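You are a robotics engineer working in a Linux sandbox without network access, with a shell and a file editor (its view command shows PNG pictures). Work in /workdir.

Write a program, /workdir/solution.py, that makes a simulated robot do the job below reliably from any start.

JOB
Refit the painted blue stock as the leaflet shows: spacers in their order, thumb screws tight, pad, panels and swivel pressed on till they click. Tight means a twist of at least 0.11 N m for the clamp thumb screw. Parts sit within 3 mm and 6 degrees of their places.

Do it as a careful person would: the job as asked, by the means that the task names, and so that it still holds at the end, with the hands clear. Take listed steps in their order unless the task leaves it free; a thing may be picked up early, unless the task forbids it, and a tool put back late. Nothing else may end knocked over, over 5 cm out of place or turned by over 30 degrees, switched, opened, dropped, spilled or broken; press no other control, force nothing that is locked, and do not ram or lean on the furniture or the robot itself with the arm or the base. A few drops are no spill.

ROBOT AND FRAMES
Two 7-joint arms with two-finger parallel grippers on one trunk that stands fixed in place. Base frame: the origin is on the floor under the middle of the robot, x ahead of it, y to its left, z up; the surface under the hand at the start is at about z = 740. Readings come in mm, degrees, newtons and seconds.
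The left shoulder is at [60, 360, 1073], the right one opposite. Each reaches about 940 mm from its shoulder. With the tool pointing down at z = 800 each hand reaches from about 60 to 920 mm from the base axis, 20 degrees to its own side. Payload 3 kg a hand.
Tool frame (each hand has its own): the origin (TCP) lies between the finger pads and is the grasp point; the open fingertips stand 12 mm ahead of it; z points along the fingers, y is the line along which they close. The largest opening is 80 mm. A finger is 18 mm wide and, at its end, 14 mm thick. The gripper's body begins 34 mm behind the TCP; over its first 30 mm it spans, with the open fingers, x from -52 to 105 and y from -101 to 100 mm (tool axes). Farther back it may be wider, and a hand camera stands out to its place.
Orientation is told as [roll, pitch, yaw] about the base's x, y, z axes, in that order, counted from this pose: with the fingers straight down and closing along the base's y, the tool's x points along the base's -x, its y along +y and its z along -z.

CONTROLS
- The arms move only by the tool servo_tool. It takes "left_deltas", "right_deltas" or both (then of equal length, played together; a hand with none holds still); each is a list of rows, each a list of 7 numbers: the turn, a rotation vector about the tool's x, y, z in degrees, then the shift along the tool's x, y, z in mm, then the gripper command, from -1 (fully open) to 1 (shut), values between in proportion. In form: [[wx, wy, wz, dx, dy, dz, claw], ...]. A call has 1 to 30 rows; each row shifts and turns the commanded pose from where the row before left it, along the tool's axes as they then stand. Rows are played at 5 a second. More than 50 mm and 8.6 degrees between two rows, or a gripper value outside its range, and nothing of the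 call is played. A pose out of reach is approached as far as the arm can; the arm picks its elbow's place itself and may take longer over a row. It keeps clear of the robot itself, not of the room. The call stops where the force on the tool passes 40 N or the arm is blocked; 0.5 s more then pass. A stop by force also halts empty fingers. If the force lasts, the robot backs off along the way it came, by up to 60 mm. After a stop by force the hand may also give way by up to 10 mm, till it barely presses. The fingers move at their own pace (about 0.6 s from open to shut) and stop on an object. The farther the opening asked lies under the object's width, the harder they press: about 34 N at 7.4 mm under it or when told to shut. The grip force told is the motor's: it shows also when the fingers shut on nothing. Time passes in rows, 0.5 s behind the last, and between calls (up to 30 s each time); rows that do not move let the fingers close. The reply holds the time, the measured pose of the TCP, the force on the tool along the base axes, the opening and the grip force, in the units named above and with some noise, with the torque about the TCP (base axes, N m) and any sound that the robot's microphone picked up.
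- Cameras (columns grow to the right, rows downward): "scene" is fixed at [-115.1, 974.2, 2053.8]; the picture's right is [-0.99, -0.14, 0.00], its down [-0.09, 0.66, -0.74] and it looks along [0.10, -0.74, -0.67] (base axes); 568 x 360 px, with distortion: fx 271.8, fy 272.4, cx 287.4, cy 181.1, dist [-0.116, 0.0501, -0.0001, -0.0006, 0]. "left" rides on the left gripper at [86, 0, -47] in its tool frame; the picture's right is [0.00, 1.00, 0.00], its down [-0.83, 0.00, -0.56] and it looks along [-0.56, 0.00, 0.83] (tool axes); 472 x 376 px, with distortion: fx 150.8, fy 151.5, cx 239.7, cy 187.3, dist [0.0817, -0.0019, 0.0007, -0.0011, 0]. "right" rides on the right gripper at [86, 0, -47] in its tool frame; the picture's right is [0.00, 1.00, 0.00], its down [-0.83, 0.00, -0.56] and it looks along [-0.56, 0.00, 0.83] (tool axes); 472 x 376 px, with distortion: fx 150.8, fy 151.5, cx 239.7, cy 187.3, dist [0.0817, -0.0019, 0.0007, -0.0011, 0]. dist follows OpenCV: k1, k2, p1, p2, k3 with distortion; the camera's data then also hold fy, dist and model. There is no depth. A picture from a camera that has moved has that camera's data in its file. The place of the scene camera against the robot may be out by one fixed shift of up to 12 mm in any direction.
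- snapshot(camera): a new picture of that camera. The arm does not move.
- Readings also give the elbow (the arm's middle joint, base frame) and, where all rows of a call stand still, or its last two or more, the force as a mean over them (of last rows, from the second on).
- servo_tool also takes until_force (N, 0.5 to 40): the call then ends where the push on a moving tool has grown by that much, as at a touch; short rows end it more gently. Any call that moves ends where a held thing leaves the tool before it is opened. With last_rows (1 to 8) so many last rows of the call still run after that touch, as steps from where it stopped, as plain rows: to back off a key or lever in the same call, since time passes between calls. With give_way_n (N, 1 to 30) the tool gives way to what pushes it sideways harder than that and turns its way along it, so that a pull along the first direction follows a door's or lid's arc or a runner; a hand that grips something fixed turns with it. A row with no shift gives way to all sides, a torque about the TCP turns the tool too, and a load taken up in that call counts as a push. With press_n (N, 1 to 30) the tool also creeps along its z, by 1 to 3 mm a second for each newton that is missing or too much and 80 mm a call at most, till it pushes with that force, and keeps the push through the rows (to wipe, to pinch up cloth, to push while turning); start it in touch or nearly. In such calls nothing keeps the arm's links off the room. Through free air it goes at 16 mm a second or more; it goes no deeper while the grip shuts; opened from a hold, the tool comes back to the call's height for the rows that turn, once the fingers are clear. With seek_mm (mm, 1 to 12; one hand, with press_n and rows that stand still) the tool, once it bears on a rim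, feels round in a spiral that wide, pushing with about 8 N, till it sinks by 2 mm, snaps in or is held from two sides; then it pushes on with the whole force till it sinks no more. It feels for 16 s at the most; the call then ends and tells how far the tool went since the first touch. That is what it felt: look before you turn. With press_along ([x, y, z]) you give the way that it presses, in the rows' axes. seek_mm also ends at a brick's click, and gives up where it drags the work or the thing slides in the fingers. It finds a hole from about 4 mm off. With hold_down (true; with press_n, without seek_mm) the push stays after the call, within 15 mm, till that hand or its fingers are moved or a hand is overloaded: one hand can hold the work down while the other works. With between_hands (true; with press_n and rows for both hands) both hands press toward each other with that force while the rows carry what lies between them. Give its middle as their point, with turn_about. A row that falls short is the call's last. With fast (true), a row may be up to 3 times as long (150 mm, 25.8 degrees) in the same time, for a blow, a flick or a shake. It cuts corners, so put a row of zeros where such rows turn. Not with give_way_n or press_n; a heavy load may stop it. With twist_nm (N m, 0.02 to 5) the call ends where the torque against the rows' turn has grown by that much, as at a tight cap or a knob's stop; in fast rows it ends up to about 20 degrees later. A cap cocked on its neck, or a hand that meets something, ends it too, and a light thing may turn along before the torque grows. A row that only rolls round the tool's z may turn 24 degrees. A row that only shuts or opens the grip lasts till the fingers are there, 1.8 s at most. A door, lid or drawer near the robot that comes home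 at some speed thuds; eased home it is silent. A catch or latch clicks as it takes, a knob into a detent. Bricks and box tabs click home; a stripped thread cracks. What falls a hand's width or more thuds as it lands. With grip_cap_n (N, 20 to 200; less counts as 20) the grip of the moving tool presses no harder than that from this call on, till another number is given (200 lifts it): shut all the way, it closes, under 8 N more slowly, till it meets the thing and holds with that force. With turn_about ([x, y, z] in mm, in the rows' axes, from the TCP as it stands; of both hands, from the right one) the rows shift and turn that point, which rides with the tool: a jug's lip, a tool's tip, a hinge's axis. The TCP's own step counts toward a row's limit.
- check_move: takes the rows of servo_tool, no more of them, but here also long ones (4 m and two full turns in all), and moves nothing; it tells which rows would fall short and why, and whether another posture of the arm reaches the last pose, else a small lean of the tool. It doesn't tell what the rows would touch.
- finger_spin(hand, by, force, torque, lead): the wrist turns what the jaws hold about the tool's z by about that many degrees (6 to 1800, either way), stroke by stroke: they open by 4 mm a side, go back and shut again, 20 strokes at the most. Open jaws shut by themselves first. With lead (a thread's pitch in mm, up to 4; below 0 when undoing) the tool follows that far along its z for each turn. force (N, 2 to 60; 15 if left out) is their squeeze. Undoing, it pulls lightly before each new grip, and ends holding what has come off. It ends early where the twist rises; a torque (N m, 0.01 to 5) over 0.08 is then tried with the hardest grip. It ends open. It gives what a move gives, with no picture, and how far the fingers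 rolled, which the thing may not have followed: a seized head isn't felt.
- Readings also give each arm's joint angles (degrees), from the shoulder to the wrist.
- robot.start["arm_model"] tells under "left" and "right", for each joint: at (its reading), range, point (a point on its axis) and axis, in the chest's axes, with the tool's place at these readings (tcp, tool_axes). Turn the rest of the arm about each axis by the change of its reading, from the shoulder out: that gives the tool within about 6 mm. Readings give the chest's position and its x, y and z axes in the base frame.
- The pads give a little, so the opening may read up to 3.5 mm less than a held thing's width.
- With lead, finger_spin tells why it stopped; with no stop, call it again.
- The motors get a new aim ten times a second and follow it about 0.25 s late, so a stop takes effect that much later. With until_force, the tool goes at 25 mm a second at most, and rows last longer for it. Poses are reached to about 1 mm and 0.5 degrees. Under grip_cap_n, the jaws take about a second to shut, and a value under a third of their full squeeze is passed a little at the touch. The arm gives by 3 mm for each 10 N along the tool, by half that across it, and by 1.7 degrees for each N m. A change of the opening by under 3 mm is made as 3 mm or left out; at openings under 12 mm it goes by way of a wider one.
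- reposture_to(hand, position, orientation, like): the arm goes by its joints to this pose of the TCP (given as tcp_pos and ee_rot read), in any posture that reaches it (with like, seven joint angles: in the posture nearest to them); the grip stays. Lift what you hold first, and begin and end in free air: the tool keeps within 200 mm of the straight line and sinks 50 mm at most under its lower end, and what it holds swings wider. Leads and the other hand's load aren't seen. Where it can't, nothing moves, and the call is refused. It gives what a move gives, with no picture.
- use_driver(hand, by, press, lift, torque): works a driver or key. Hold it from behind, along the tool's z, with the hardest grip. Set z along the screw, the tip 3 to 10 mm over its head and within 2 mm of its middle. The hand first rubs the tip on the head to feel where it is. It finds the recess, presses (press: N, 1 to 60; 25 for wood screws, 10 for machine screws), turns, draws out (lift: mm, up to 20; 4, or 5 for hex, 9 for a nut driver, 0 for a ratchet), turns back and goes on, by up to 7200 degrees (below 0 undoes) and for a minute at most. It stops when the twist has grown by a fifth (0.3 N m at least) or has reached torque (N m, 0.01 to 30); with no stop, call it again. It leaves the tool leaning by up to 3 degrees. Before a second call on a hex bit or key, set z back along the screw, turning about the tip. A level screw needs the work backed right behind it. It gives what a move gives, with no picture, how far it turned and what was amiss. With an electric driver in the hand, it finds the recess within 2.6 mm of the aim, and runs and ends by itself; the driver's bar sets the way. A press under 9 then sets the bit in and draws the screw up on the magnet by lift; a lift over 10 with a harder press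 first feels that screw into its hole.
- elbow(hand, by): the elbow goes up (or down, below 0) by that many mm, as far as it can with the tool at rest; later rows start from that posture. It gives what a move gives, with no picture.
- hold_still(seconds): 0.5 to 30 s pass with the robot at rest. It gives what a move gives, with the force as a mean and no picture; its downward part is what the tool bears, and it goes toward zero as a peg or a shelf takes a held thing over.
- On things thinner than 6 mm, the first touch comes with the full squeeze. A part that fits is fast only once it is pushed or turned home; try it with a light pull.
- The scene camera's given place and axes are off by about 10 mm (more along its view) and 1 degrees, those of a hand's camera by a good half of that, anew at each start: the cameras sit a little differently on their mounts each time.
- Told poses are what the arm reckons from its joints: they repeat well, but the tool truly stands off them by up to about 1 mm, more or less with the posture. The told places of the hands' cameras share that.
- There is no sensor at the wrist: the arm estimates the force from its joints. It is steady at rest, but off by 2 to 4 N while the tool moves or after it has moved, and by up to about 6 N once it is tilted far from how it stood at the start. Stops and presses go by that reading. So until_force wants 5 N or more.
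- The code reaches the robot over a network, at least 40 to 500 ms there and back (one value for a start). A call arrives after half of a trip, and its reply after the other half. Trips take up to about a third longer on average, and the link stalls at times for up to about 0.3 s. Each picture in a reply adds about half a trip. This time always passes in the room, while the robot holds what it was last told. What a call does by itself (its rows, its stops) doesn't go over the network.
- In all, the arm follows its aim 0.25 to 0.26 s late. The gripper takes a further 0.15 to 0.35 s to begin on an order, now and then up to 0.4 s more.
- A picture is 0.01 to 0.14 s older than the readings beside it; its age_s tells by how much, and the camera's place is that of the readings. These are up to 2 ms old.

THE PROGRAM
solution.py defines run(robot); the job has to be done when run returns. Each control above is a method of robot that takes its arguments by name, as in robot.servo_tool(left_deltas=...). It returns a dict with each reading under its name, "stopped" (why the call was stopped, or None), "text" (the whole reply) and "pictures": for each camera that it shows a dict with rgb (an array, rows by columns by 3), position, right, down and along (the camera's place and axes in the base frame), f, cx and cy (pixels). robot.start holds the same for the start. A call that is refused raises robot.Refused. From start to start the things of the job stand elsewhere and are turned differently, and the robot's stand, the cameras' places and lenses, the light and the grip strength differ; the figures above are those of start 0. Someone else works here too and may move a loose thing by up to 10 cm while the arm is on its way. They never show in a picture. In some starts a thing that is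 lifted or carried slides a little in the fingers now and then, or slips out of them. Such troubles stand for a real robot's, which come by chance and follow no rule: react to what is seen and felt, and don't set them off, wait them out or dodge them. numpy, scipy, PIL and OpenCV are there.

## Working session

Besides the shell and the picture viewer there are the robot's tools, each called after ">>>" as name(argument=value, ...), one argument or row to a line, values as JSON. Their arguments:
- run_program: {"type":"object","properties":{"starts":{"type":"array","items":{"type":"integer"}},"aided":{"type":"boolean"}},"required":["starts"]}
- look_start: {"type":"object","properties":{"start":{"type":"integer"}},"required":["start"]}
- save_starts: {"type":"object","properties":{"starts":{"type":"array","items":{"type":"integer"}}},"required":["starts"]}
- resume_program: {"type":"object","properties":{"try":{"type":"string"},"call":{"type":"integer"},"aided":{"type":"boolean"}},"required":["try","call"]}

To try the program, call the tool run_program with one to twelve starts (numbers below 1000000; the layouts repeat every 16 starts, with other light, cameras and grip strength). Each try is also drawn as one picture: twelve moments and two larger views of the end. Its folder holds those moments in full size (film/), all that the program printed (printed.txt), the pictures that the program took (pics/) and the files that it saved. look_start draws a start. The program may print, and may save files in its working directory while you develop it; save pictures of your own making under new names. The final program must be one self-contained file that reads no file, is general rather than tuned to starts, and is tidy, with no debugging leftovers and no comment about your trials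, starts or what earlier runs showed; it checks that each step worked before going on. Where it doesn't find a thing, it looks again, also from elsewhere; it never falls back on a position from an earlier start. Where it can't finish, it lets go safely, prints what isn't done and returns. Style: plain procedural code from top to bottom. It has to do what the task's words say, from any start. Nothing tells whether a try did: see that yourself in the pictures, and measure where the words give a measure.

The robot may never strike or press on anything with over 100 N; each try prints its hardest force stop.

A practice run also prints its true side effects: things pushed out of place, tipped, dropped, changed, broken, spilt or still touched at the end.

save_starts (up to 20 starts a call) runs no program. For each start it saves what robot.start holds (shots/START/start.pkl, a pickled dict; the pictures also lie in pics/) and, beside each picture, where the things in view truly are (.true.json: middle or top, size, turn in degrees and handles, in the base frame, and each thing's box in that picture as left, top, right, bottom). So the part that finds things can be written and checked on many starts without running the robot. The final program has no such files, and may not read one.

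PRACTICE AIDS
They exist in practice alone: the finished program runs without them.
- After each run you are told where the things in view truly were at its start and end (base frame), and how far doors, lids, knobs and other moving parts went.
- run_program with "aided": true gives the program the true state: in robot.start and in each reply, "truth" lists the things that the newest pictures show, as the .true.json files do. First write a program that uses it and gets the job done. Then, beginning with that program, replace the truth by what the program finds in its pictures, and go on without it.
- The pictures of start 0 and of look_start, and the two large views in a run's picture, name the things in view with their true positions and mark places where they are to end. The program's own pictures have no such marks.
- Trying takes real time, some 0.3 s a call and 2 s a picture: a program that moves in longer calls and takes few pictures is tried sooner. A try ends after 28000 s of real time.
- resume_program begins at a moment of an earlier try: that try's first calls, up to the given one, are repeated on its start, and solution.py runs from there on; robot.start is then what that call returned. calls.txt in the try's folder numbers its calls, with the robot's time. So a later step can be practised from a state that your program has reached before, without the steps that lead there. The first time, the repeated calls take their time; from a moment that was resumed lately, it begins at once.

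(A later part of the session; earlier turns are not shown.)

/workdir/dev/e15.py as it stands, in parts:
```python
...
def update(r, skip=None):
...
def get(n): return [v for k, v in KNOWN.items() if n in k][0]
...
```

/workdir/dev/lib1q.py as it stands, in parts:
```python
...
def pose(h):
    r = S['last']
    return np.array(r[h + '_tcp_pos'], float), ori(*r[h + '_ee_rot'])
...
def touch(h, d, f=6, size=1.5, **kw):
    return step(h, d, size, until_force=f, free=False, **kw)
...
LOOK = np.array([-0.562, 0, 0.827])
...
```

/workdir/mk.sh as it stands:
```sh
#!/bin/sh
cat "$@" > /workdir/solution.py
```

>>> run_program(
  starts=[0,1,2,3,4,6],
  aided=true,
)

```text
start 0: the program ran to its end; ended at 161 s after 164 calls; force stops 0; side effects: none; picture: runs/031_start0/film.png
truly, at the start (base frame, mm): white butt spacer middle [685.0, -314.0, 771.0], turned 0.0 degrees; grey butt spacer middle [685.0, -209.0, 771.0], turned 0.0 degrees; orange butt spacer middle [685.0, -262.0, 771.0], turned 0.0 degrees; blue cheek rest middle [513.0, -399.0, 771.0], turned 156.0 degrees; black recoil pad middle [685.0, -368.0, 771.0], turned 0.0 degrees; clamp thumb screw middle [567.0, 453.0, 765.0], turned 56.0 degrees; clamp thumb screw middle [528.0, 129.0, 765.0], turned -60.0 degrees; carbon side panel middle [745.0, 370.0, 764.0], turned 167.0 degrees; rubber grip panel middle [584.0, 346.0, 763.0], turned 107.0 degrees; push button swivel middle [519.0, 295.0, 784.0], turned 0.0 degrees; blue butt stock middle [676.0, 92.0, 785.0], turned -90.0 degrees; beige work board middle [630.0, 20.0, 764.0], turned -90.0 degrees
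truly, at the end (base frame, mm): white butt spacer middle [685.0, -315.0, 771.0], turned 0.0 degrees; grey butt spacer middle [686.0, -209.0, 771.0], turned 0.0 degrees; orange butt spacer middle [684.0, -262.0, 771.0], turned 0.0 degrees; blue cheek rest middle [513.0, -400.0, 771.0], turned 156.0 degrees; black recoil pad middle [686.0, -369.0, 771.0], turned 0.0 degrees; clamp thumb screw middle [569.0, 452.0, 766.0], turned -32.0 degrees; clamp thumb screw middle [530.0, 130.0, 766.0], turned 28.0 degrees; carbon side panel middle [745.0, 370.0, 764.0], turned 167.0 degrees; rubber grip panel middle [584.0, 346.0, 763.0], turned 107.0 degrees; push button swivel middle [519.0, 295.0, 784.0], turned 0.0 degrees; blue butt stock middle [676.0, 92.0, 785.0], turned -90.0 degrees; beige work board middle [630.0, 20.0, 764.0], turned -90.0 degrees; brass rod guide middle [765.0, 545.0, 767.0], turned -90.0 degrees; patch tin middle [765.0, 640.0, 767.0], turned -90.0 degrees; wooden rod handle middle [910.0, 495.0, 811.0], turned -90.0 degrees; yellow spout cap middle [860.0, 565.0, 772.0], turned -90.0 degrees
  SLIP white leg 3 rel [ 0.4 -1.5  0.9] w 7.3 7.3 at [  40. -151.  851.] 0.0 91 hand [  40.7 -149.3  870.7] t 18.5 None
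  SLIP white leg 5 rel [-1.   0.7  1.5] w 7.3 7.3 at [  55. -335.  806.] 0.0 91 hand [  54.7 -334.   827.2] t 22.0 None
move right to [  55. -282.  791.] at [  54.5 -282.2  801.8] rot [-0.1 -0.1  0.3] F [-1.7, 1.0, 0.8] w 7.3 row 1 (right hand): TOUCH

start 1: the program ran to its end; ended at 119 s after 133 calls; force stops 0; side effects: none; picture: runs/031_start1/film.png
truly, at the start (base frame, mm): white butt spacer middle [585.0, -214.0, 771.0], turned 0.0 degrees; grey butt spacer middle [585.0, -109.0, 771.0], turned 0.0 degrees; orange butt spacer middle [585.0, -162.0, 771.0], turned 0.0 degrees; blue cheek rest middle [417.0, -44.0, 771.0], turned 140.0 degrees; black recoil pad middle [585.0, -268.0, 771.0], turned 0.0 degrees; clamp thumb screw middle [358.0, 242.0, 749.0], turned -129.0 degrees; clamp thumb screw middle [474.0, 114.0, 765.0], turned -51.0 degrees; carbon side panel middle [637.0, 502.0, 764.0], turned -179.0 degrees; rubber grip panel middle [444.0, 339.0, 762.0], turned 69.0 degrees; push button swivel middle [419.0, 395.0, 784.0], turned 0.0 degrees; blue butt stock middle [576.0, 192.0, 785.0], turned -90.0 degrees; stock leaflet middle [813.0, 136.0, 873.0], turned -89.0 degrees; beige work board middle [530.0, 120.0, 764.0], turned -90.0 degrees; wooden rod handle middle [810.0, 595.0, 811.0], turned -90.0 degrees
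truly, at the end (base frame, mm): white butt spacer middle [586.0, -214.0, 771.0], turned 0.0 degrees; grey butt spacer middle [585.0, -109.0, 771.0], turned 0.0 degrees; orange butt spacer middle [585.0, -163.0, 771.0], turned 0.0 degrees; blue cheek rest middle [461.0, 10.0, 779.0], turned 140.0 degrees; black recoil pad middle [585.0, -268.0, 771.0], turned 0.0 degrees; clamp thumb screw middle [358.0, 242.0, 749.0], turned -129.0 degrees; clamp thumb screw middle [473.0, 113.0, 766.0], turned -141.0 degrees; carbon side panel middle [637.0, 502.0, 764.0], turned -179.0 degrees; rubber grip panel middle [444.0, 339.0, 762.0], turned 69.0 degrees; push button swivel middle [419.0, 395.0, 784.0], turned 0.0 degrees; blue butt stock middle [576.0, 193.0, 785.0], turned -90.0 degrees; beige work board middle [530.0, 120.0, 764.0], turned -90.0 degrees; brass rod guide middle [665.0, 645.0, 767.0], turned -90.0 degrees; patch tin middle [665.0, 740.0, 767.0], turned -90.0 degrees; wooden rod handle middle [810.0, 595.0, 811.0], turned -90.0 degrees; yellow spout cap middle [760.0, 665.0, 772.0], turned -90.0 degrees
  SLIP grey leg 1 rel [-0.9 -0.2 -1.9] w 7.0 7.0 at [  56. -230.  862.] 0.0 90 hand [  54.7 -229.3  880.4] t 34.0 None
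  SLIP grey leg 4 rel [0.6 0.8 1.8] w 7.0 7.0 at [  56. -229.  861.] 0.0 90 hand [  55.3 -229.1  881.2] t 38.9 None
  SLIP grey leg 5 rel [ 0.  -0.5  4.8] w 7.0 7.0 at [  56. -228.  801.] 0.0 90 hand [  55.3 -227.6  826. ] t 40.2 None
move right to [  55. -229.  791.] at [  55.8 -228.5  796.5] rot [0.  0.  0.1] F [-0.3, 0.0, 1.3] w 7.0 row 1 (right hand): TOUCH
  SLIP orange leg 1 rel [-0.6  0.5  2. ] w 7.0 7.0 at [  55. -282.  858.] 0.0 90 hand [  54.8 -282.   880.4] t 55.8 None
move right to [  55. -282.  791.] at [  55.6 -282.2  793.9] rot [0. 0. 0.] F [0.2, 0.8, 0.7] w 7.0 row 1 (right hand): TOUCH
  MOVED blue cheek rest [-113. -164.  771.] 140.0 0 -> [ -69. -110.  779.] 140.0 23 t 92.9

start 2: the program ran to its end; ended at 193 s after 167 calls; force stops 0; side effects: none; picture: runs/031_start2/film.png
truly, at the start (base frame, mm): white butt spacer middle [635.0, -264.0, 771.0], turned 0.0 degrees; grey butt spacer middle [635.0, -159.0, 771.0], turned 0.0 degrees; orange butt spacer middle [635.0, -212.0, 771.0], turned 0.0 degrees; blue cheek rest middle [466.0, -235.0, 771.0], turned 93.0 degrees; black recoil pad middle [635.0, -318.0, 771.0], turned 0.0 degrees; clamp thumb screw middle [739.0, 278.0, 765.0], turned -77.0 degrees; clamp thumb screw middle [459.0, 192.0, 765.0], turned -54.0 degrees; carbon side panel middle [680.0, 420.0, 764.0], turned -90.0 degrees; rubber grip panel middle [617.0, 392.0, 762.0], turned -178.0 degrees; push button swivel middle [469.0, 345.0, 784.0], turned 0.0 degrees; blue butt stock middle [626.0, 143.0, 785.0], turned -90.0 degrees; beige work board middle [580.0, 70.0, 764.0], turned -90.0 degrees
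truly, at the end (base frame, mm): white butt spacer middle [635.0, -263.0, 771.0], turned 0.0 degrees; grey butt spacer middle [635.0, -158.0, 771.0], turned 0.0 degrees; orange butt spacer middle [635.0, -212.0, 771.0], turned 0.0 degrees; blue cheek rest middle [465.0, -235.0, 771.0], turned 93.0 degrees; black recoil pad middle [634.0, -318.0, 771.0], turned 0.0 degrees; clamp thumb screw middle [810.0, 267.0, 750.0], turned 121.0 degrees; clamp thumb screw middle [461.0, 191.0, 766.0], turned -30.0 degrees; carbon side panel middle [680.0, 420.0, 764.0], turned -90.0 degrees; rubber grip panel middle [617.0, 392.0, 762.0], turned -178.0 degrees; push button swivel middle [469.0, 345.0, 784.0], turned 0.0 degrees; blue butt stock middle [626.0, 143.0, 785.0], turned -90.0 degrees; beige work board middle [580.0, 70.0, 764.0], turned -90.0 degrees; brass rod guide middle [715.0, 595.0, 767.0], turned -90.0 degrees; patch tin middle [715.0, 690.0, 767.0], turned -90.0 degrees; wooden rod handle middle [860.0, 545.0, 811.0], turned -90.0 degrees; yellow spout cap middle [810.0, 615.0, 772.0], turned -90.0 degrees
  MOVED clamp thumb screw0 [159. 208. 765.] -77.0 90 -> [236. 196. 750.] 62.0 67 t 11.8
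  MOVED clamp thumb screw0 [236. 196. 750.] 62.0 67 -> [230. 197. 750.] 121.0 66 t 14.4
move right to [  55. -388.  789.] at [  54.5 -388.5  788.8] rot [-0.1  0.1  0.1] F [0.6, 3.9, -1.8] w 24.7 row 1 (right hand): TOUCH
move right to [ -90.5 -303.8  775. ] at [ -90.3 -303.9  778.7] rot [-0.2  0.1 -0.1] F [-1.9, 2.6, -1.6] w 49.9 row 1 (right hand): TOUCH
move right to [ -90.5 -303.8  775. ] at [ -90.3 -303.9  778.8] rot [-0.1 -0.3 -0.2] F [-0.6, 1.1, -1.9] w 30.7 row 1 (right hand): TOUCH

start 3: the program ran to its end; ended at 154 s after 165 calls; force stops 0; side effects: none; picture: runs/031_start3/film.png
truly, at the start (base frame, mm): white butt spacer middle [635.0, -364.0, 771.0], turned 0.0 degrees; grey butt spacer middle [635.0, -259.0, 771.0], turned 0.0 degrees; orange butt spacer middle [635.0, -312.0, 771.0], turned 0.0 degrees; blue cheek rest middle [458.0, -405.0, 771.0], turned -170.0 degrees; black recoil pad middle [635.0, -418.0, 771.0], turned 0.0 degrees; clamp thumb screw middle [766.0, 186.0, 749.0], turned -37.0 degrees; clamp thumb screw middle [477.0, 54.0, 766.0], turned 89.0 degrees; carbon side panel middle [755.0, 100.0, 748.0], turned -87.0 degrees; rubber grip panel middle [563.0, 367.0, 762.0], turned -144.0 degrees; push button swivel middle [469.0, 245.0, 784.0], turned 0.0 degrees; blue butt stock middle [626.0, 43.0, 785.0], turned -90.0 degrees; beige work board middle [580.0, -30.0, 764.0], turned -90.0 degrees
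truly, at the end (base frame, mm): white butt spacer middle [635.0, -364.0, 771.0], turned 0.0 degrees; grey butt spacer middle [635.0, -259.0, 771.0], turned 0.0 degrees; orange butt spacer middle [635.0, -311.0, 771.0], turned 0.0 degrees; blue cheek rest middle [459.0, -406.0, 771.0], turned -170.0 degrees; black recoil pad middle [635.0, -419.0, 771.0], turned 0.0 degrees; clamp thumb screw middle [766.0, 186.0, 749.0], turned -37.0 degrees; clamp thumb screw middle [477.0, 54.0, 766.0], turned 89.0 degrees; carbon side panel middle [755.0, 100.0, 748.0], turned -87.0 degrees; rubber grip panel middle [563.0, 367.0, 762.0], turned -144.0 degrees; push button swivel middle [469.0, 245.0, 784.0], turned 0.0 degrees; blue butt stock middle [626.0, 43.0, 785.0], turned -90.0 degrees; beige work board middle [580.0, -30.0, 764.0], turned -90.0 degrees; brass rod guide middle [715.0, 495.0, 767.0], turned -90.0 degrees; patch tin middle [715.0, 590.0, 767.0], turned -90.0 degrees; yellow spout cap middle [810.0, 515.0, 772.0], turned -90.0 degrees
move right to [  55. -282.  791.] at [  54.5 -281.8  791.2] rot [ 0.  -0.2  0.2] F [0.3, 0.4, 2.2] w 7.2 row 1 (right hand): TOUCH
move right to [  55. -388.  789.] at [  54.8 -388.6  789.1] rot [-0.1 -0.   0.2] F [0.5, 0.0, 2.9] w 24.7 row 1 (right hand): TOUCH

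start 4: the program ran to its end; ended at 138 s after 155 calls; force stops 0; side effects: none; picture: runs/031_start4/film.png
truly, at the start (base frame, mm): white butt spacer middle [585.0, -214.0, 771.0], turned 0.0 degrees; grey butt spacer middle [585.0, -109.0, 771.0], turned 0.0 degrees; orange butt spacer middle [585.0, -162.0, 771.0], turned 0.0 degrees; blue cheek rest middle [413.0, 1.0, 771.0], turned 151.0 degrees; black recoil pad middle [585.0, -268.0, 771.0], turned 0.0 degrees; clamp thumb screw middle [513.0, 422.0, 766.0], turned -32.0 degrees; clamp thumb screw middle [501.0, 502.0, 766.0], turned -54.0 degrees; carbon side panel middle [698.0, 448.0, 755.0], turned 47.0 degrees; rubber grip panel middle [369.0, 286.0, 756.0], turned 52.0 degrees; push button swivel middle [419.0, 395.0, 784.0], turned 0.0 degrees; blue butt stock middle [576.0, 193.0, 785.0], turned -90.0 degrees; beige work board middle [530.0, 120.0, 764.0], turned -90.0 degrees; stock leaflet middle [844.0, 108.0, 873.0], turned -87.0 degrees
truly, at the end (base frame, mm): white butt spacer middle [586.0, -214.0, 771.0], turned 0.0 degrees; grey butt spacer middle [585.0, -109.0, 771.0], turned 0.0 degrees; orange butt spacer middle [585.0, -162.0, 771.0], turned 0.0 degrees; blue cheek rest middle [413.0, 0.0, 771.0], turned 151.0 degrees; black recoil pad middle [585.0, -267.0, 771.0], turned 0.0 degrees; clamp thumb screw middle [513.0, 422.0, 766.0], turned -32.0 degrees; clamp thumb screw middle [501.0, 502.0, 766.0], turned -54.0 degrees; carbon side panel middle [698.0, 448.0, 755.0], turned 47.0 degrees; rubber grip panel middle [369.0, 286.0, 756.0], turned 52.0 degrees; push button swivel middle [419.0, 395.0, 784.0], turned 0.0 degrees; blue butt stock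 middle [576.0, 193.0, 785.0], turned -90.0 degrees; beige work board middle [530.0, 120.0, 764.0], turned -90.0 degrees; brass rod guide middle [665.0, 645.0, 767.0], turned -90.0 degrees; patch tin middle [665.0, 740.0, 767.0], turned -90.0 degrees; yellow spout cap middle [760.0, 665.0, 772.0], turned -90.0 degrees
move right to [  55. -388.  789.] at [  55.1 -388.   789.5] rot [ 0.3 -0.  -0.1] F [-0.1, 0.9, -1.1] w 24.7 row 1 (right hand): TOUCH
move left to [-111.  275.  788.] at [-111.1  274.8  788. ] rot [ 0.1 -0.2  0.1] F [1.6, -1.7, -1.4] w 12.8 row 1 (left hand): TOUCH

start 6: the program ran to its end; ended at 144 s after 162 calls; force stops 0; side effects: none; picture: runs/031_start6/film.png
truly, at the start (base frame, mm): white butt spacer middle [635.0, -214.0, 771.0], turned 0.0 degrees; grey butt spacer middle [635.0, -109.0, 771.0], turned 0.0 degrees; orange butt spacer middle [635.0, -162.0, 771.0], turned 0.0 degrees; blue cheek rest middle [465.0, 4.0, 771.0], turned -140.0 degrees; black recoil pad middle [635.0, -268.0, 771.0], turned 0.0 degrees; clamp thumb screw middle [613.0, 410.0, 765.0], turned 114.0 degrees; clamp thumb screw middle [459.0, 283.0, 765.0], turned -36.0 degrees; carbon side panel middle [740.0, 430.0, 755.0], turned -118.0 degrees; rubber grip panel middle [412.0, 458.0, 750.0], turned 168.0 degrees; push button swivel middle [469.0, 395.0, 784.0], turned 0.0 degrees; blue butt stock middle [626.0, 193.0, 785.0], turned -90.0 degrees; beige work board middle [580.0, 120.0, 764.0], turned -90.0 degrees
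truly, at the end (base frame, mm): white butt spacer middle [635.0, -214.0, 771.0], turned 0.0 degrees; grey butt spacer middle [636.0, -109.0, 771.0], turned 0.0 degrees; orange butt spacer middle [636.0, -162.0, 771.0], turned 0.0 degrees; blue cheek rest middle [465.0, 3.0, 771.0], turned -140.0 degrees; black recoil pad middle [636.0, -268.0, 771.0], turned 0.0 degrees; clamp thumb screw middle [615.0, 411.0, 766.0], turned 25.0 degrees; clamp thumb screw middle [460.0, 284.0, 766.0], turned 51.0 degrees; carbon side panel middle [740.0, 430.0, 755.0], turned -118.0 degrees; rubber grip panel middle [412.0, 458.0, 750.0], turned 169.0 degrees; push button swivel middle [469.0, 395.0, 784.0], turned 0.0 degrees; blue butt stock middle [626.0, 193.0, 785.0], turned -90.0 degrees; beige work board middle [580.0, 120.0, 764.0], turned -90.0 degrees; brass rod guide middle [715.0, 645.0, 767.0], turned -90.0 degrees; patch tin middle [715.0, 740.0, 767.0], turned -90.0 degrees; wooden rod handle middle [860.0, 595.0, 811.0], turned -90.0 degrees; yellow spout cap middle [810.0, 665.0, 772.0], turned -90.0 degrees
move right to [  55. -334.  791.] at [  54.9 -334.3  801.3] rot [-0.1  0.  -0.3] F [-0.9, 1.2, -0.3] w 7.2 row 1 (right hand): TOUCH
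move right to [  55. -388.  789.] at [  55.3 -388.1  789.4] rot [-0.1  0.1 -0.2] F [-0.4, 2.1, 1.5] w 24.6 row 1 (right hand): TOUCH
move right to [-130.1  -98.   775. ] at [-130.3  -98.4  774.7] rot [0.1 0.1 0.1] F [-2.5, 1.6, 1.6] w 30.7 row 1 (right hand): TOUCH
```

```bash
cd /workdir; mkdir -p src; cat > src/a_head.py <<'EOF'
"""Refits the blue butt stock: spacers, pad, cheek rest, thumb screws, panels and swivel.

Lengths are in mm. A pose is a pair (position, rotation matrix). The bench frame has the axes of
the stock, its origin under the middle of the work board and its heights counted from the floor.
"""
import math

import cv2
import numpy as np
from scipy.spatial.transform import Rotation

X, Y, Z = np.eye(3)
DOWN = np.diag([-1.0, 1.0, -1.0])
HANDS = ("left", "right")
SIDE = {"left": 1.0, "right": -1.0}
S = {}


class Trouble(Exception):
    """A step did not work; it may be tried again."""


# ---------------------------------------------------------------- geometry

def vec(*values):
    return np.array(values, float)


def unit(v):
    return v / np.linalg.norm(v)


def turn(vector):
    """Rotation matrix of a rotation vector given in degrees."""
    return Rotation.from_rotvec(np.radians(vector)).as_matrix()


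def angle_of(R):
    return np.degrees(Rotation.from_matrix(R).as_rotvec())


def heading(v):
    return math.degrees(math.atan2(v[1], v[0]))


def wrap(angle):
    return (angle + 180.0) % 360.0 - 180.0


def upright(yaw=0.0, roll=0.0, pitch=0.0):
    """Tool pointing down with this yaw, then leant about the x and the y axis."""
    return turn(vec(roll, pitch, 0)) @ turn(yaw * Z) @ DOWN


def lean_and_yaw(R):
    """Splits a tool rotation into a lean (rotation vector) and a yaw."""
    axis = np.cross(-Z, R[:, 2])
    size = np.linalg.norm(axis)
    lean = axis / max(size, 1e-9) * math.degrees(math.atan2(size, -R[2, 2]))
    return lean, heading((turn(-lean) @ R @ DOWN)[:, 0])


def at(pose, points):
    return pose[0] + np.asarray(points, float) @ pose[1].T


def chain(a, b):
    return at(a, b[0]), a[1] @ b[1]


def inverse(pose):
    return -pose[1].T @ pose[0], pose[1].T
EOF
cat > src/b_motion.py <<'EOF'


# ---------------------------------------------------------------- moving the arms

WRIST_RANGE = (-195.0, 105.0)
STIFFNESS = 2.2


def call(name, **arguments):
    S["reply"] = getattr(S["robot"], name)(**arguments)
    return S["reply"]


def tool(hand):
    reply = S["reply"]
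    R = Rotation.from_euler("xyz", reply[hand + "_ee_rot"], degrees=True).as_matrix()
    return np.array(reply[hand + "_tcp_pos"], float), R @ DOWN


def force(hand):
    return np.array(S["reply"][hand + "_ft_force"], float)


def opening(hand):
    return S["reply"][hand + "_grip_width"]


def other(hand):
    return HANDS[hand == "left"]


def take_pose_as_aim(hand):
    S["command"][hand] = S["aim"][hand] = tool(hand)


def row(hand, spin=(0, 0, 0), shift=(0, 0, 0)):
    return [*map(float, spin), *map(float, shift), float(np.clip(1 - S["jaws"][hand] / 40, -1, 1))]


def rows_between(hand, start, end, step, spin=8.0):
    whole = angle_of(start[1].T @ end[1])
    count = max(1, math.ceil(max(np.linalg.norm(end[0] - start[0]) / step, np.linalg.norm(whole) / spin)))
    shift = (end[0] - start[0]) / count
    return [row(hand, whole / count, (start[1] @ turn(whole * i / count)).T @ shift) for i in range(count)]


def move(hand, p, R=None, jaws=None, step=45.0, guard=None, rest=0, via=()):
    """Moves along straight lines; with guard it ends at a touch. Returns whether it was stopped."""
    start = S["command"][hand]
    p = np.asarray(p, float)
    R = S["aim"][hand][1] if R is None else R
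    if jaws is not None:
        S["jaws"][hand] = jaws
    poses = [start, *via, (p, R)]
    rows = [r for a, b in zip(poses, poses[1:]) for r in rows_between(hand, a, b, step)] + [row(hand)] * rest
    extra = {"until_force": guard} if guard else {}
    for first in range(0, len(rows), 30):
        stopped = call("servo_tool", **{hand + "_deltas": rows[first:first + 30]}, **extra)["stopped"]
        if stopped:
            break
    now = tool(hand)
    if stopped:
        way = p - start[0]
        gentle = guard and "changed by" in stopped and not via and np.linalg.norm(angle_of(start[1].T @ R)) < 1.5
        reached = start[0] + way * ((now[0] - start[0]) @ way) / max(way @ way, 1e-9)
        S["command"][hand] = (reached, R) if gentle else now
        S["aim"][hand] = (S["command"][hand][0], R if gentle else now[1])
        return True
    miss, twist = now[0] - p, angle_of(R.T @ now[1])
    far = np.linalg.norm(miss) > 1.5 or np.linalg.norm(twist) > 1.5
    share = 1.0 if far else 0.5
    S["command"][hand] = (p + share * miss, R @ turn(share * twist))
    S["aim"][hand] = (p, R)
    return False


def shift(hand, by, **options):
    return move(hand, S["aim"][hand][0] + by, **options)


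def settle(hand, p, R=None, **options):
    """Moves, then corrects the small miss that is left. Returns whether it was stopped."""
    stopped = move(hand, p, R, **options)
    for _ in range(4):
        now = tool(hand)
        twist = np.linalg.norm(angle_of(S["aim"][hand][1].T @ now[1]))
        if stopped or (np.abs(now[0] - p).max() < 0.45 and twist < 0.35):
            break
        stopped = move(hand, p, guard=options.get("guard"))
    return stopped


def feel(hand, by, limit=5.0, step=1.5):
    """Creeps on until a touch. Returns how far the tool went."""
    start = tool(hand)[0]
    shift(hand, by, step=step, guard=limit)
    return (tool(hand)[0] - start) @ unit(by)


def press(hand, way, newtons, **options):
    """Pushes along way with this force. Returns whether a click was heard."""
    R = S["aim"][hand][1]
    reply = call("servo_tool", **{hand + "_deltas": [row(hand)] * 3}, press_n=newtons,
                 press_along=[float(v) for v in R.T @ way], **options)
    S["aim"][hand] = (tool(hand)[0], R)
    S["command"][hand] = (tool(hand)[0] + way * newtons / STIFFNESS, R)
    return clicked(reply)


def clicked(reply):
    return any(line.startswith("heard") and ("snap" in line or "click" in line) for line in reply["text"].split("\n"))


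def grip(hand, jaws):
    S["jaws"][hand] = jaws
    call("servo_tool", **{hand + "_deltas": [row(hand)]})
    return opening(hand)


def wrist_angle(hand, pose, yaw):
    """Rough reading of the last joint for a pose whose yaw is counted without wrapping."""
    wrist = at(pose, vec(0, 0, -215))
    return SIDE[hand] * (yaw - heading(wrist - vec(60, 360 * SIDE[hand], 0)))


def unwrapped_yaw(hand, pose, near):
    yaw = lean_and_yaw(pose[1])[1]
    return min((yaw - 360, yaw, yaw + 360), key=lambda y: abs(wrist_angle(hand, pose, y) - near))


def wrist_allows(hand, pose):
    angle = wrist_angle(hand, pose, unwrapped_yaw(hand, pose, np.mean(WRIST_RANGE)))
    return WRIST_RANGE[0] <= angle <= WRIST_RANGE[1]


def route(hand, end, height):
    """Poses that lead up, across at this height with the wrist turning its free way, and over the end."""
    start = S["command"][hand]
    yaw0 = unwrapped_yaw(hand, start, S["reply"][hand + "_joint angles"][6])
    yaw1 = unwrapped_yaw(hand, end, np.mean(WRIST_RANGE))
    lean0, lean1 = lean_and_yaw(start[1])[0], lean_and_yaw(end[1])[0]
    p0, p1 = (vec(p[0], p[1], max(p[2], height)) for p in (start[0], end[0]))
    count = max(1, math.ceil(abs(yaw1 - yaw0) / 40))
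    poses = [(p0, start[1])] if p0[2] > start[0][2] + 1 else []
    for share in np.arange(1, count + 1) / count:
        lean = lean0 + share * (lean1 - lean0)
        poses.append((p0 + share * (p1 - p0), upright(yaw0 + share * (yaw1 - yaw0), *lean[:2])))
    return poses


def reachable(hand, poses, height=900.0):
    poses = [S["command"][hand], *route(hand, poses[0], height), *poses]
    rows = [r for a, b in zip(poses, poses[1:]) for r in rows_between(hand, a, b, 250.0, 45.0)]
    return S["robot"].check_move(**{hand + "_deltas": rows[:30]})["text"].startswith("every row")


def travel(hand, p, R, jaws=None, height=900.0):
    """Goes to a pose by way of the free air over the bench."""
    p = np.asarray(p, float)
    for _ in range(2):
        if move(hand, p, R, jaws, via=route(hand, (p, R), height)):
            raise Trouble("the %s arm was stopped on its way" % hand)
        if np.linalg.norm(tool(hand)[0] - p) < 4 and np.linalg.norm(angle_of(R.T @ tool(hand)[1])) < 3:
            return
        height = min(height, tool(hand)[0][2], p[2])
    raise Trouble("the %s arm does not reach" % hand)
EOF
cat > dev/dbg.py <<'EOF'


import pickle, time
np.set_printoptions(suppress=True, precision=1, linewidth=200)
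def truth(r, name):
    t = r.get('truth') or []
    if isinstance(t, dict): t = t['things']
    return [x for x in t if name in x['name']]
def start_up(robot):
    S.update(robot=robot, reply=robot.start, command={}, aim={})
    if 'left_tcp_pos' not in robot.start: call('hold_still', seconds=0.5)
    S['jaws'] = {h: opening(h) if S['reply'][h + '_grasp_force'] < 5 else 0 for h in HANDS}
    for h in HANDS: take_pose_as_aim(h)
def keep(h, name):
    r = S['robot'].snapshot(camera=h)
    d = dict(r['pictures'][h]); d.update(truth=r.get('truth'), hand=h, tool=tool(h), w=opening(h), joints=S['reply'][h + '_joint angles'])
    pickle.dump(d, open(name + '.pkl', 'wb'))
    return r
EOF
cat > dev/collect.py <<'EOF'
CAM = vec(86, 0, -47); LOOK = vec(-0.562, 0, 0.827)
def view(h, target, dist, R, name, zmin=860):
    p = target - R @ (CAM + dist * LOOK)
    if p[2] < zmin: p = p - R @ LOOK * (zmin - p[2]) / -(R @ LOOK)[2]
    if not wrist_allows(h, (p, R)) or not reachable(h, [(p, R)]):
        print('no reach', name); return
    travel(h, p, R, 80, height=max(zmin, 880))
    move(h, p, rest=1)
    r = keep(h, name)
    print(name, p - S['B'], np.array(S['reply'][h + '_joint angles']), round(wrist_angle(h, (p, R), unwrapped_yaw(h, (p, R), -45))))
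    return r
def run(robot):
    start_up(robot)
    B = S['B'] = np.array(truth(robot.start, 'work board')[0]['centre']) * vec(1, 1, 0)
    park = lambda h: travel(h, B + [-120, SIDE[h] * 350, 1000], upright(), 80)
    known = {}
    def note(r):
        if not r: return
        for n in ('cheek', 'carbon', 'rubber', 'swivel'):
            for t in truth(r, n): known[n] = np.array(t['centre'])
        s = truth(r, 'screw')
        if len(s) == 2: known['screw0'], known['screw1'] = np.array(s[0]['centre']), np.array(s[1]['centre'])
    note(robot.start)
    for h in HANDS:
        s = SIDE[h]
        park(other(h))
        T = B + [46, 60 if s > 0 else -20, 804]
        for i, (yaw, roll, pitch, d) in enumerate(((60, 0, 0, 210), (0, 0, 0, 210), (0, 0, -25, 200), (0, -25, 0, 170), (-60, 0, 15, 190), (-120, 0, 0, 210), (-180, 0, -45, 210))):
            note(view(h, T, d, upright(s * yaw, s * roll, pitch), 'cal_%s%d' % (h, i)))
        for i, (x, y) in enumerate(((0, 80), (0, 230), (0, 380)) if s > 0 else ((0, -120), (0, -320))):
            note(view(h, B + [x, y, 752], 300, upright(0, 0, 15), 'over_%s%d' % (h, i)))
        if s > 0: view(h, B + [300, 20, 860], 260, upright(0, 0, -20), 'leaflet', 900)
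        for n in (('screw0', 'screw1', 'carbon', 'rubber', 'swivel') if s > 0 else ('cheek', 'rack')):
            known['rack'] = B + [55, -310, 775]
            for i, yaw in enumerate((60, 0, -70)):
                pitch = -15 if known[n][0] - B[0] > 120 else 0
                note(view(h, known[n], 170, upright(s * yaw, 0, pitch), '%s_%d' % (n, i), 845))
EOF
./mk.sh src/a_head.py src/b_motion.py dev/dbg.py dev/collect.py
```

```text
(no output)
```

>>> run_program(
  starts=[0,3],
  aided=true,
)

```text
start 0: the program ran to its end; ended at 199 s after 166 calls; force stops 0; side effects: none; picture: runs/032_start0/film.png
truly, at the start (base frame, mm): white butt spacer middle [685.0, -314.0, 771.0], turned 0.0 degrees; grey butt spacer middle [685.0, -209.0, 771.0], turned 0.0 degrees; orange butt spacer middle [685.0, -262.0, 771.0], turned 0.0 degrees; blue cheek rest middle [513.0, -399.0, 771.0], turned 156.0 degrees; black recoil pad middle [685.0, -368.0, 771.0], turned 0.0 degrees; clamp thumb screw middle [567.0, 453.0, 765.0], turned 56.0 degrees; clamp thumb screw middle [528.0, 129.0, 765.0], turned -60.0 degrees; carbon side panel middle [745.0, 370.0, 764.0], turned 167.0 degrees; rubber grip panel middle [584.0, 346.0, 763.0], turned 107.0 degrees; push button swivel middle [519.0, 295.0, 784.0], turned 0.0 degrees; blue butt stock middle [676.0, 92.0, 785.0], turned -90.0 degrees; beige work board middle [630.0, 20.0, 764.0], turned -90.0 degrees
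truly, at the end (base frame, mm): white butt spacer middle [685.0, -314.0, 771.0], turned 0.0 degrees; grey butt spacer middle [685.0, -209.0, 771.0], turned 0.0 degrees; orange butt spacer middle [685.0, -262.0, 771.0], turned 0.0 degrees; blue cheek rest middle [513.0, -399.0, 771.0], turned 156.0 degrees; black recoil pad middle [685.0, -368.0, 771.0], turned 0.0 degrees; clamp thumb screw middle [567.0, 453.0, 765.0], turned 56.0 degrees; clamp thumb screw middle [528.0, 129.0, 765.0], turned -60.0 degrees; carbon side panel middle [745.0, 370.0, 764.0], turned 167.0 degrees; rubber grip panel middle [584.0, 346.0, 763.0], turned 107.0 degrees; push button swivel middle [519.0, 295.0, 784.0], turned 0.0 degrees; beige work board middle [630.0, 20.0, 764.0], turned -90.0 degrees; blue butt stock middle [676.0, 92.0, 785.0], turned -90.0 degrees; brass rod guide middle [765.0, 545.0, 767.0], turned -90.0 degrees; patch tin middle [765.0, 640.0, 767.0], turned -90.0 degrees
5.3  68.2  15.2] 10
over_left2 [-27.7 380.  967.6] [-23.8  15.   21.1 113.6  -6.7  67.3   0.7] -4
leaflet [186.   20.  997.3] [ 12.   48.   19.5  64.7 -27.9  52.9  36.9] 25
screw0_0 [-67.8 424.7 858.6] [-19.9  14.7   9.8 135.7  -5.1  30.   54. ] 50
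screw0_1 [-72.5 433.  858.6] [-29.9  15.1  18.4 136.2  -9.4  29.9  -4. ] -11
screw0_2 [-66.3 442.  858.6] [-38.1  16.9  25.4 134.4 -14.   31.1 -71.2] -81
screw1_0 [-106.8  100.7  858.6] [  3.6  17.4  22.8 133.1 -13.2  31.3  96.7] 87
screw1_1 [-111.5  109.   858.6] [ -4.6  17.5  29.9 134.4 -16.7  31.4  38.6] 27
screw1_2 [-105.3  118.   858.6] [-17.   20.6  40.6 133.6 -25.   32.9 -27. ] -44
carbon_0 [110.2 341.7 857.6] [-9.9 38.4 11.2 96.2 -9.7 46.4 65.7] 60
carbon_1 [105.5 350.  857.6] [-20.1  39.5  22.   97.  -18.9  47.2  10.3] -1
carbon_2 [111.7 359.  857.6] [-30.   44.   33.6  94.6 -29.5  50.7 -54.5] -72
rubber_0 [-50.8 317.7 856.6] [-15.5  16.9  17.1 133.6  -9.7  30.3  69.3] 62
rubber_1 [-55.5 326.  856.6] [-23.   17.1  23.4 134.1 -13.1  31.   10.9] 2
rubber_2 [-49.3 335.  856.6] [-34.5  19.8  33.6 132.7 -20.8  32.4 -54.8] -69
swivel_0 [-115.8  266.7  877.6] [-14.3   6.1  22.9 145.3  -5.1  29.   73.1] 69
swivel_1 [-120.5  275.   877.6] [-18.3   5.3  25.8 146.3  -5.1  29.   11.7] 8
swivel_2 [-114.3  284.   877.6] [-28.7   6.7  34.6 145.2  -7.4  29.7 -57.5] -63
cal_right0 [ 30.    7.7 930.7] [27.3 37.7  7.1 84.9 -5.1 57.7 95.7] 93
cal_right1 [ 14.  -20.  930.7] [ 17.4  33.6  16.9  93.3 -11.4  54.9  38.2] 32
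cal_right2 [-28.  -20.  900.1] [ 32.   24.6   1.2 117.3 -40.4  21.3  68.7] 39
cal_right3 [ 36.5 -59.6 888.8] [ -8.7  39.4  36.9 104.1   1.8  33.8  18.3] 21
cal_right4 [ 64.5 -38.  913.1] [  6.9  55.5  33.8  62.2 -19.9  81.8 -23.5] -34
cal_right5 [ 62.  -47.7 930.7] [ -5.2  46.9  44.5  83.5 -34.6  63.7 -74.6] -92
cal_right6 [-20.9 -20.  916.2] [  3.   27.5  33.7 116.7 -98.   34.6 -66.6] -138
over_right0 [ -27.7 -120.   967.6] [ -7.   27.1  35.5 100.7  -9.   70.3  31.4] 24
over_right1 [ -27.7 -320.   967.6] [-21.5  16.6  29.2 112.7  -6.5  68.1  10.9] 6
cheek_0 [-121.8 -410.7  864.6] [-23.7   6.6  19.  147.3  -4.9  26.3  59.7] 56
cheek_1 [-126.5 -419.   864.6] [-26.3   6.1  20.5 148.1  -4.4  26.3  -2.1] -5
cheek_2 [-120.3 -428.   864.6] [-36.2   7.6  28.9 146.6  -8.6  27.  -69.5] -76
rack_0 [  50.2 -301.7  868.6] [ -3.3  28.8  11.  110.7  -7.8  41.   72.2] 67
rack_1 [  45.5 -310.   868.6] [-12.6  29.3  20.  111.8 -14.9  41.3  16.3] 6
rack_2 [  51.7 -319.   868.6] [-24.6  33.4  32.2 109.3 -24.8  44.7 -48.6] -64

start 3: the program ran to its end; ended at 194 s after 166 calls; force stops 0; side effects: none; picture: runs/032_start3/film.png
truly, at the start (base frame, mm): white butt spacer middle [635.0, -364.0, 771.0], turned 0.0 degrees; grey butt spacer middle [635.0, -259.0, 771.0], turned 0.0 degrees; orange butt spacer middle [635.0, -312.0, 771.0], turned 0.0 degrees; blue cheek rest middle [458.0, -405.0, 771.0], turned -170.0 degrees; black recoil pad middle [635.0, -418.0, 771.0], turned 0.0 degrees; clamp thumb screw middle [766.0, 186.0, 749.0], turned -37.0 degrees; clamp thumb screw middle [477.0, 54.0, 766.0], turned 89.0 degrees; carbon side panel middle [755.0, 100.0, 748.0], turned -87.0 degrees; rubber grip panel middle [563.0, 367.0, 762.0],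 turned -144.0 degrees; push button swivel middle [469.0, 245.0, 784.0], turned 0.0 degrees; blue butt stock middle [626.0, 43.0, 785.0], turned -90.0 degrees; beige work board middle [580.0, -30.0, 764.0], turned -90.0 degrees
truly, at the end (base frame, mm): white butt spacer middle [635.0, -364.0, 771.0], turned 0.0 degrees; grey butt spacer middle [635.0, -259.0, 771.0], turned 0.0 degrees; orange butt spacer middle [635.0, -312.0, 771.0], turned 0.0 degrees; blue cheek rest middle [458.0, -405.0, 771.0], turned -170.0 degrees; black recoil pad middle [635.0, -418.0, 771.0], turned 0.0 degrees; clamp thumb screw middle [766.0, 186.0, 749.0], turned -37.0 degrees; clamp thumb screw middle [477.0, 54.0, 766.0], turned 89.0 degrees; carbon side panel middle [755.0, 100.0, 748.0], turned -87.0 degrees; rubber grip panel middle [563.0, 367.0, 762.0], turned -144.0 degrees; push button swivel middle [469.0, 245.0, 784.0], turned 0.0 degrees; beige work board middle [580.0, -30.0, 764.0], turned -90.0 degrees; blue butt stock middle [626.0, 43.0, 785.0], turned -90.0 degrees; stock leaflet middle [891.0, -59.0, 873.0], turned -86.0 degrees; patch tin middle [715.0, 590.0, 767.0], turned -90.0 degrees
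ver_left2 [-27.7 380.  967.6] [-17.8   6.4  19.2 124.7  -1.8  64.2   2.7] 1
leaflet [186.   20.  997.3] [ 15.8  42.7  19.3  73.4 -29.3  50.9  43.9] 30
screw0_0 [152.6 203.2 845. ] [  7.9  37.9   8.  103.6 -19.8  25.3  90.6] 77
screw0_1 [143.2 216.  845. ] [ -3.2  38.   18.5 105.4 -32.2  27.   37.5] 16
screw0_2 [155.2 229.5 845. ] [-14.6  42.5  30.2 102.2 -44.7  31.3 -26.8] -55
screw1_0 [-107.8   75.7  859.6] [ 12.4  16.9  23.8 133.9 -13.1  31.1 106.4] 97
screw1_1 [-112.5   84.   859.6] [  1.7  17.6  33.6 135.  -18.3  31.5  49.8] 37
screw1_2 [-106.3   93.   859.6] [-10.4  20.7  44.  134.4 -26.6  33.5 -15.4] -34
carbon_0 [140.9 116.5 845. ] [ 15.8  40.7   7.6  98.1 -21.3  29.   98.7] 84
carbon_1 [131.1 130.  845. ] [  5.1  40.2  18.2 100.9 -33.7  30.1  45.6] 24
carbon_2 [143.7 144.2 845. ] [ -6.   44.2  29.6  98.4 -45.3  34.  -19.9] -48
rubber_0 [-21.8 388.7 855.6] [-17.3  14.5  16.6 137.3  -8.5  29.4  66.2] 60
rubber_1 [-26.5 397.  855.6] [-26.3  14.4  24.2 138.5 -12.4  28.9   8.1] -1
rubber_2 [-20.3 406.  855.6] [-34.1  16.3  30.6 137.2 -16.8  29.7 -59.8] -72
swivel_0 [-115.8  266.7  877.6] [-14.4   0.5  31.2 152.3  -0.8  27.1  77.9] 77
swivel_1 [-120.5  275.   877.6] [-13.3  -0.5  29.5 153.7   0.6  26.6  15.5] 16
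swivel_2 [-114.3  284.   877.6] [-12.1   0.1  26.8 152.7  -0.5  27.2 -54.6] -55
cal_right0 [ 30.    7.7 930.7] [ 18.2  26.2  14.7 104.6  -8.   50.1  96.5] 92
cal_right1 [ 14.  -20.  930.7] [  8.1  23.1  23.5 111.1 -12.   48.3  38.1] 30
cal_right2 [-28.  -20.  900.1] [ 23.6  16.1   6.9 130.4 -51.1  18.3  76.8] 38
cal_right3 [ 36.5 -59.6 888.8] [-23.2  33.4  46.7 119.5   0.2  28.6  16.5] 18
cal_right4 [ 64.5 -38.  913.1] [ -8.2  44.6  43.   87.6 -22.3  72.3 -21.2] -35
cal_right5 [ 62.  -47.7 930.7] [-21.   40.3  55.  102.1 -38.5  58.5 -71. ] -94
cal_right6 [-20.9 -20.  916.2] [ -12.3   20.3   46.1  129.8 -104.8   33.7  -59.7] -138
over_right0 [ -27.7 -120.   967.6] [-25.3  18.6  49.7 116.   -8.6  66.1  29.1] 21
over_right1 [ -27.7 -320.   967.6] [-39.5   8.   41.5 124.7  -5.3  64.2   5.4] 1
cheek_0 [-126.8 -366.7  864.6] [-42.3  -1.2  37.2 157.2   1.9  24.   52.9] 55
cheek_1 [-131.5 -375.   864.6] [-42.8  -1.9  36.8 158.    2.9  23.5  -8.5] -7
cheek_2 [-125.3 -384.   864.6] [-36.3  -0.5  28.6 156.8   1.4  23.4 -79. ] -78
rack_0 [  50.2 -301.7  868.6] [-14.8  22.1  17.4 122.9 -11.2  36.4  70.5] 63
rack_1 [  45.5 -310.   868.6] [-26.   23.3  27.9 123.2 -18.   37.5  14.4] 2
rack_2 [  51.7 -319.   868.6] [-38.   27.5  39.2 121.5 -27.4  39.9 -50.2] -69
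```

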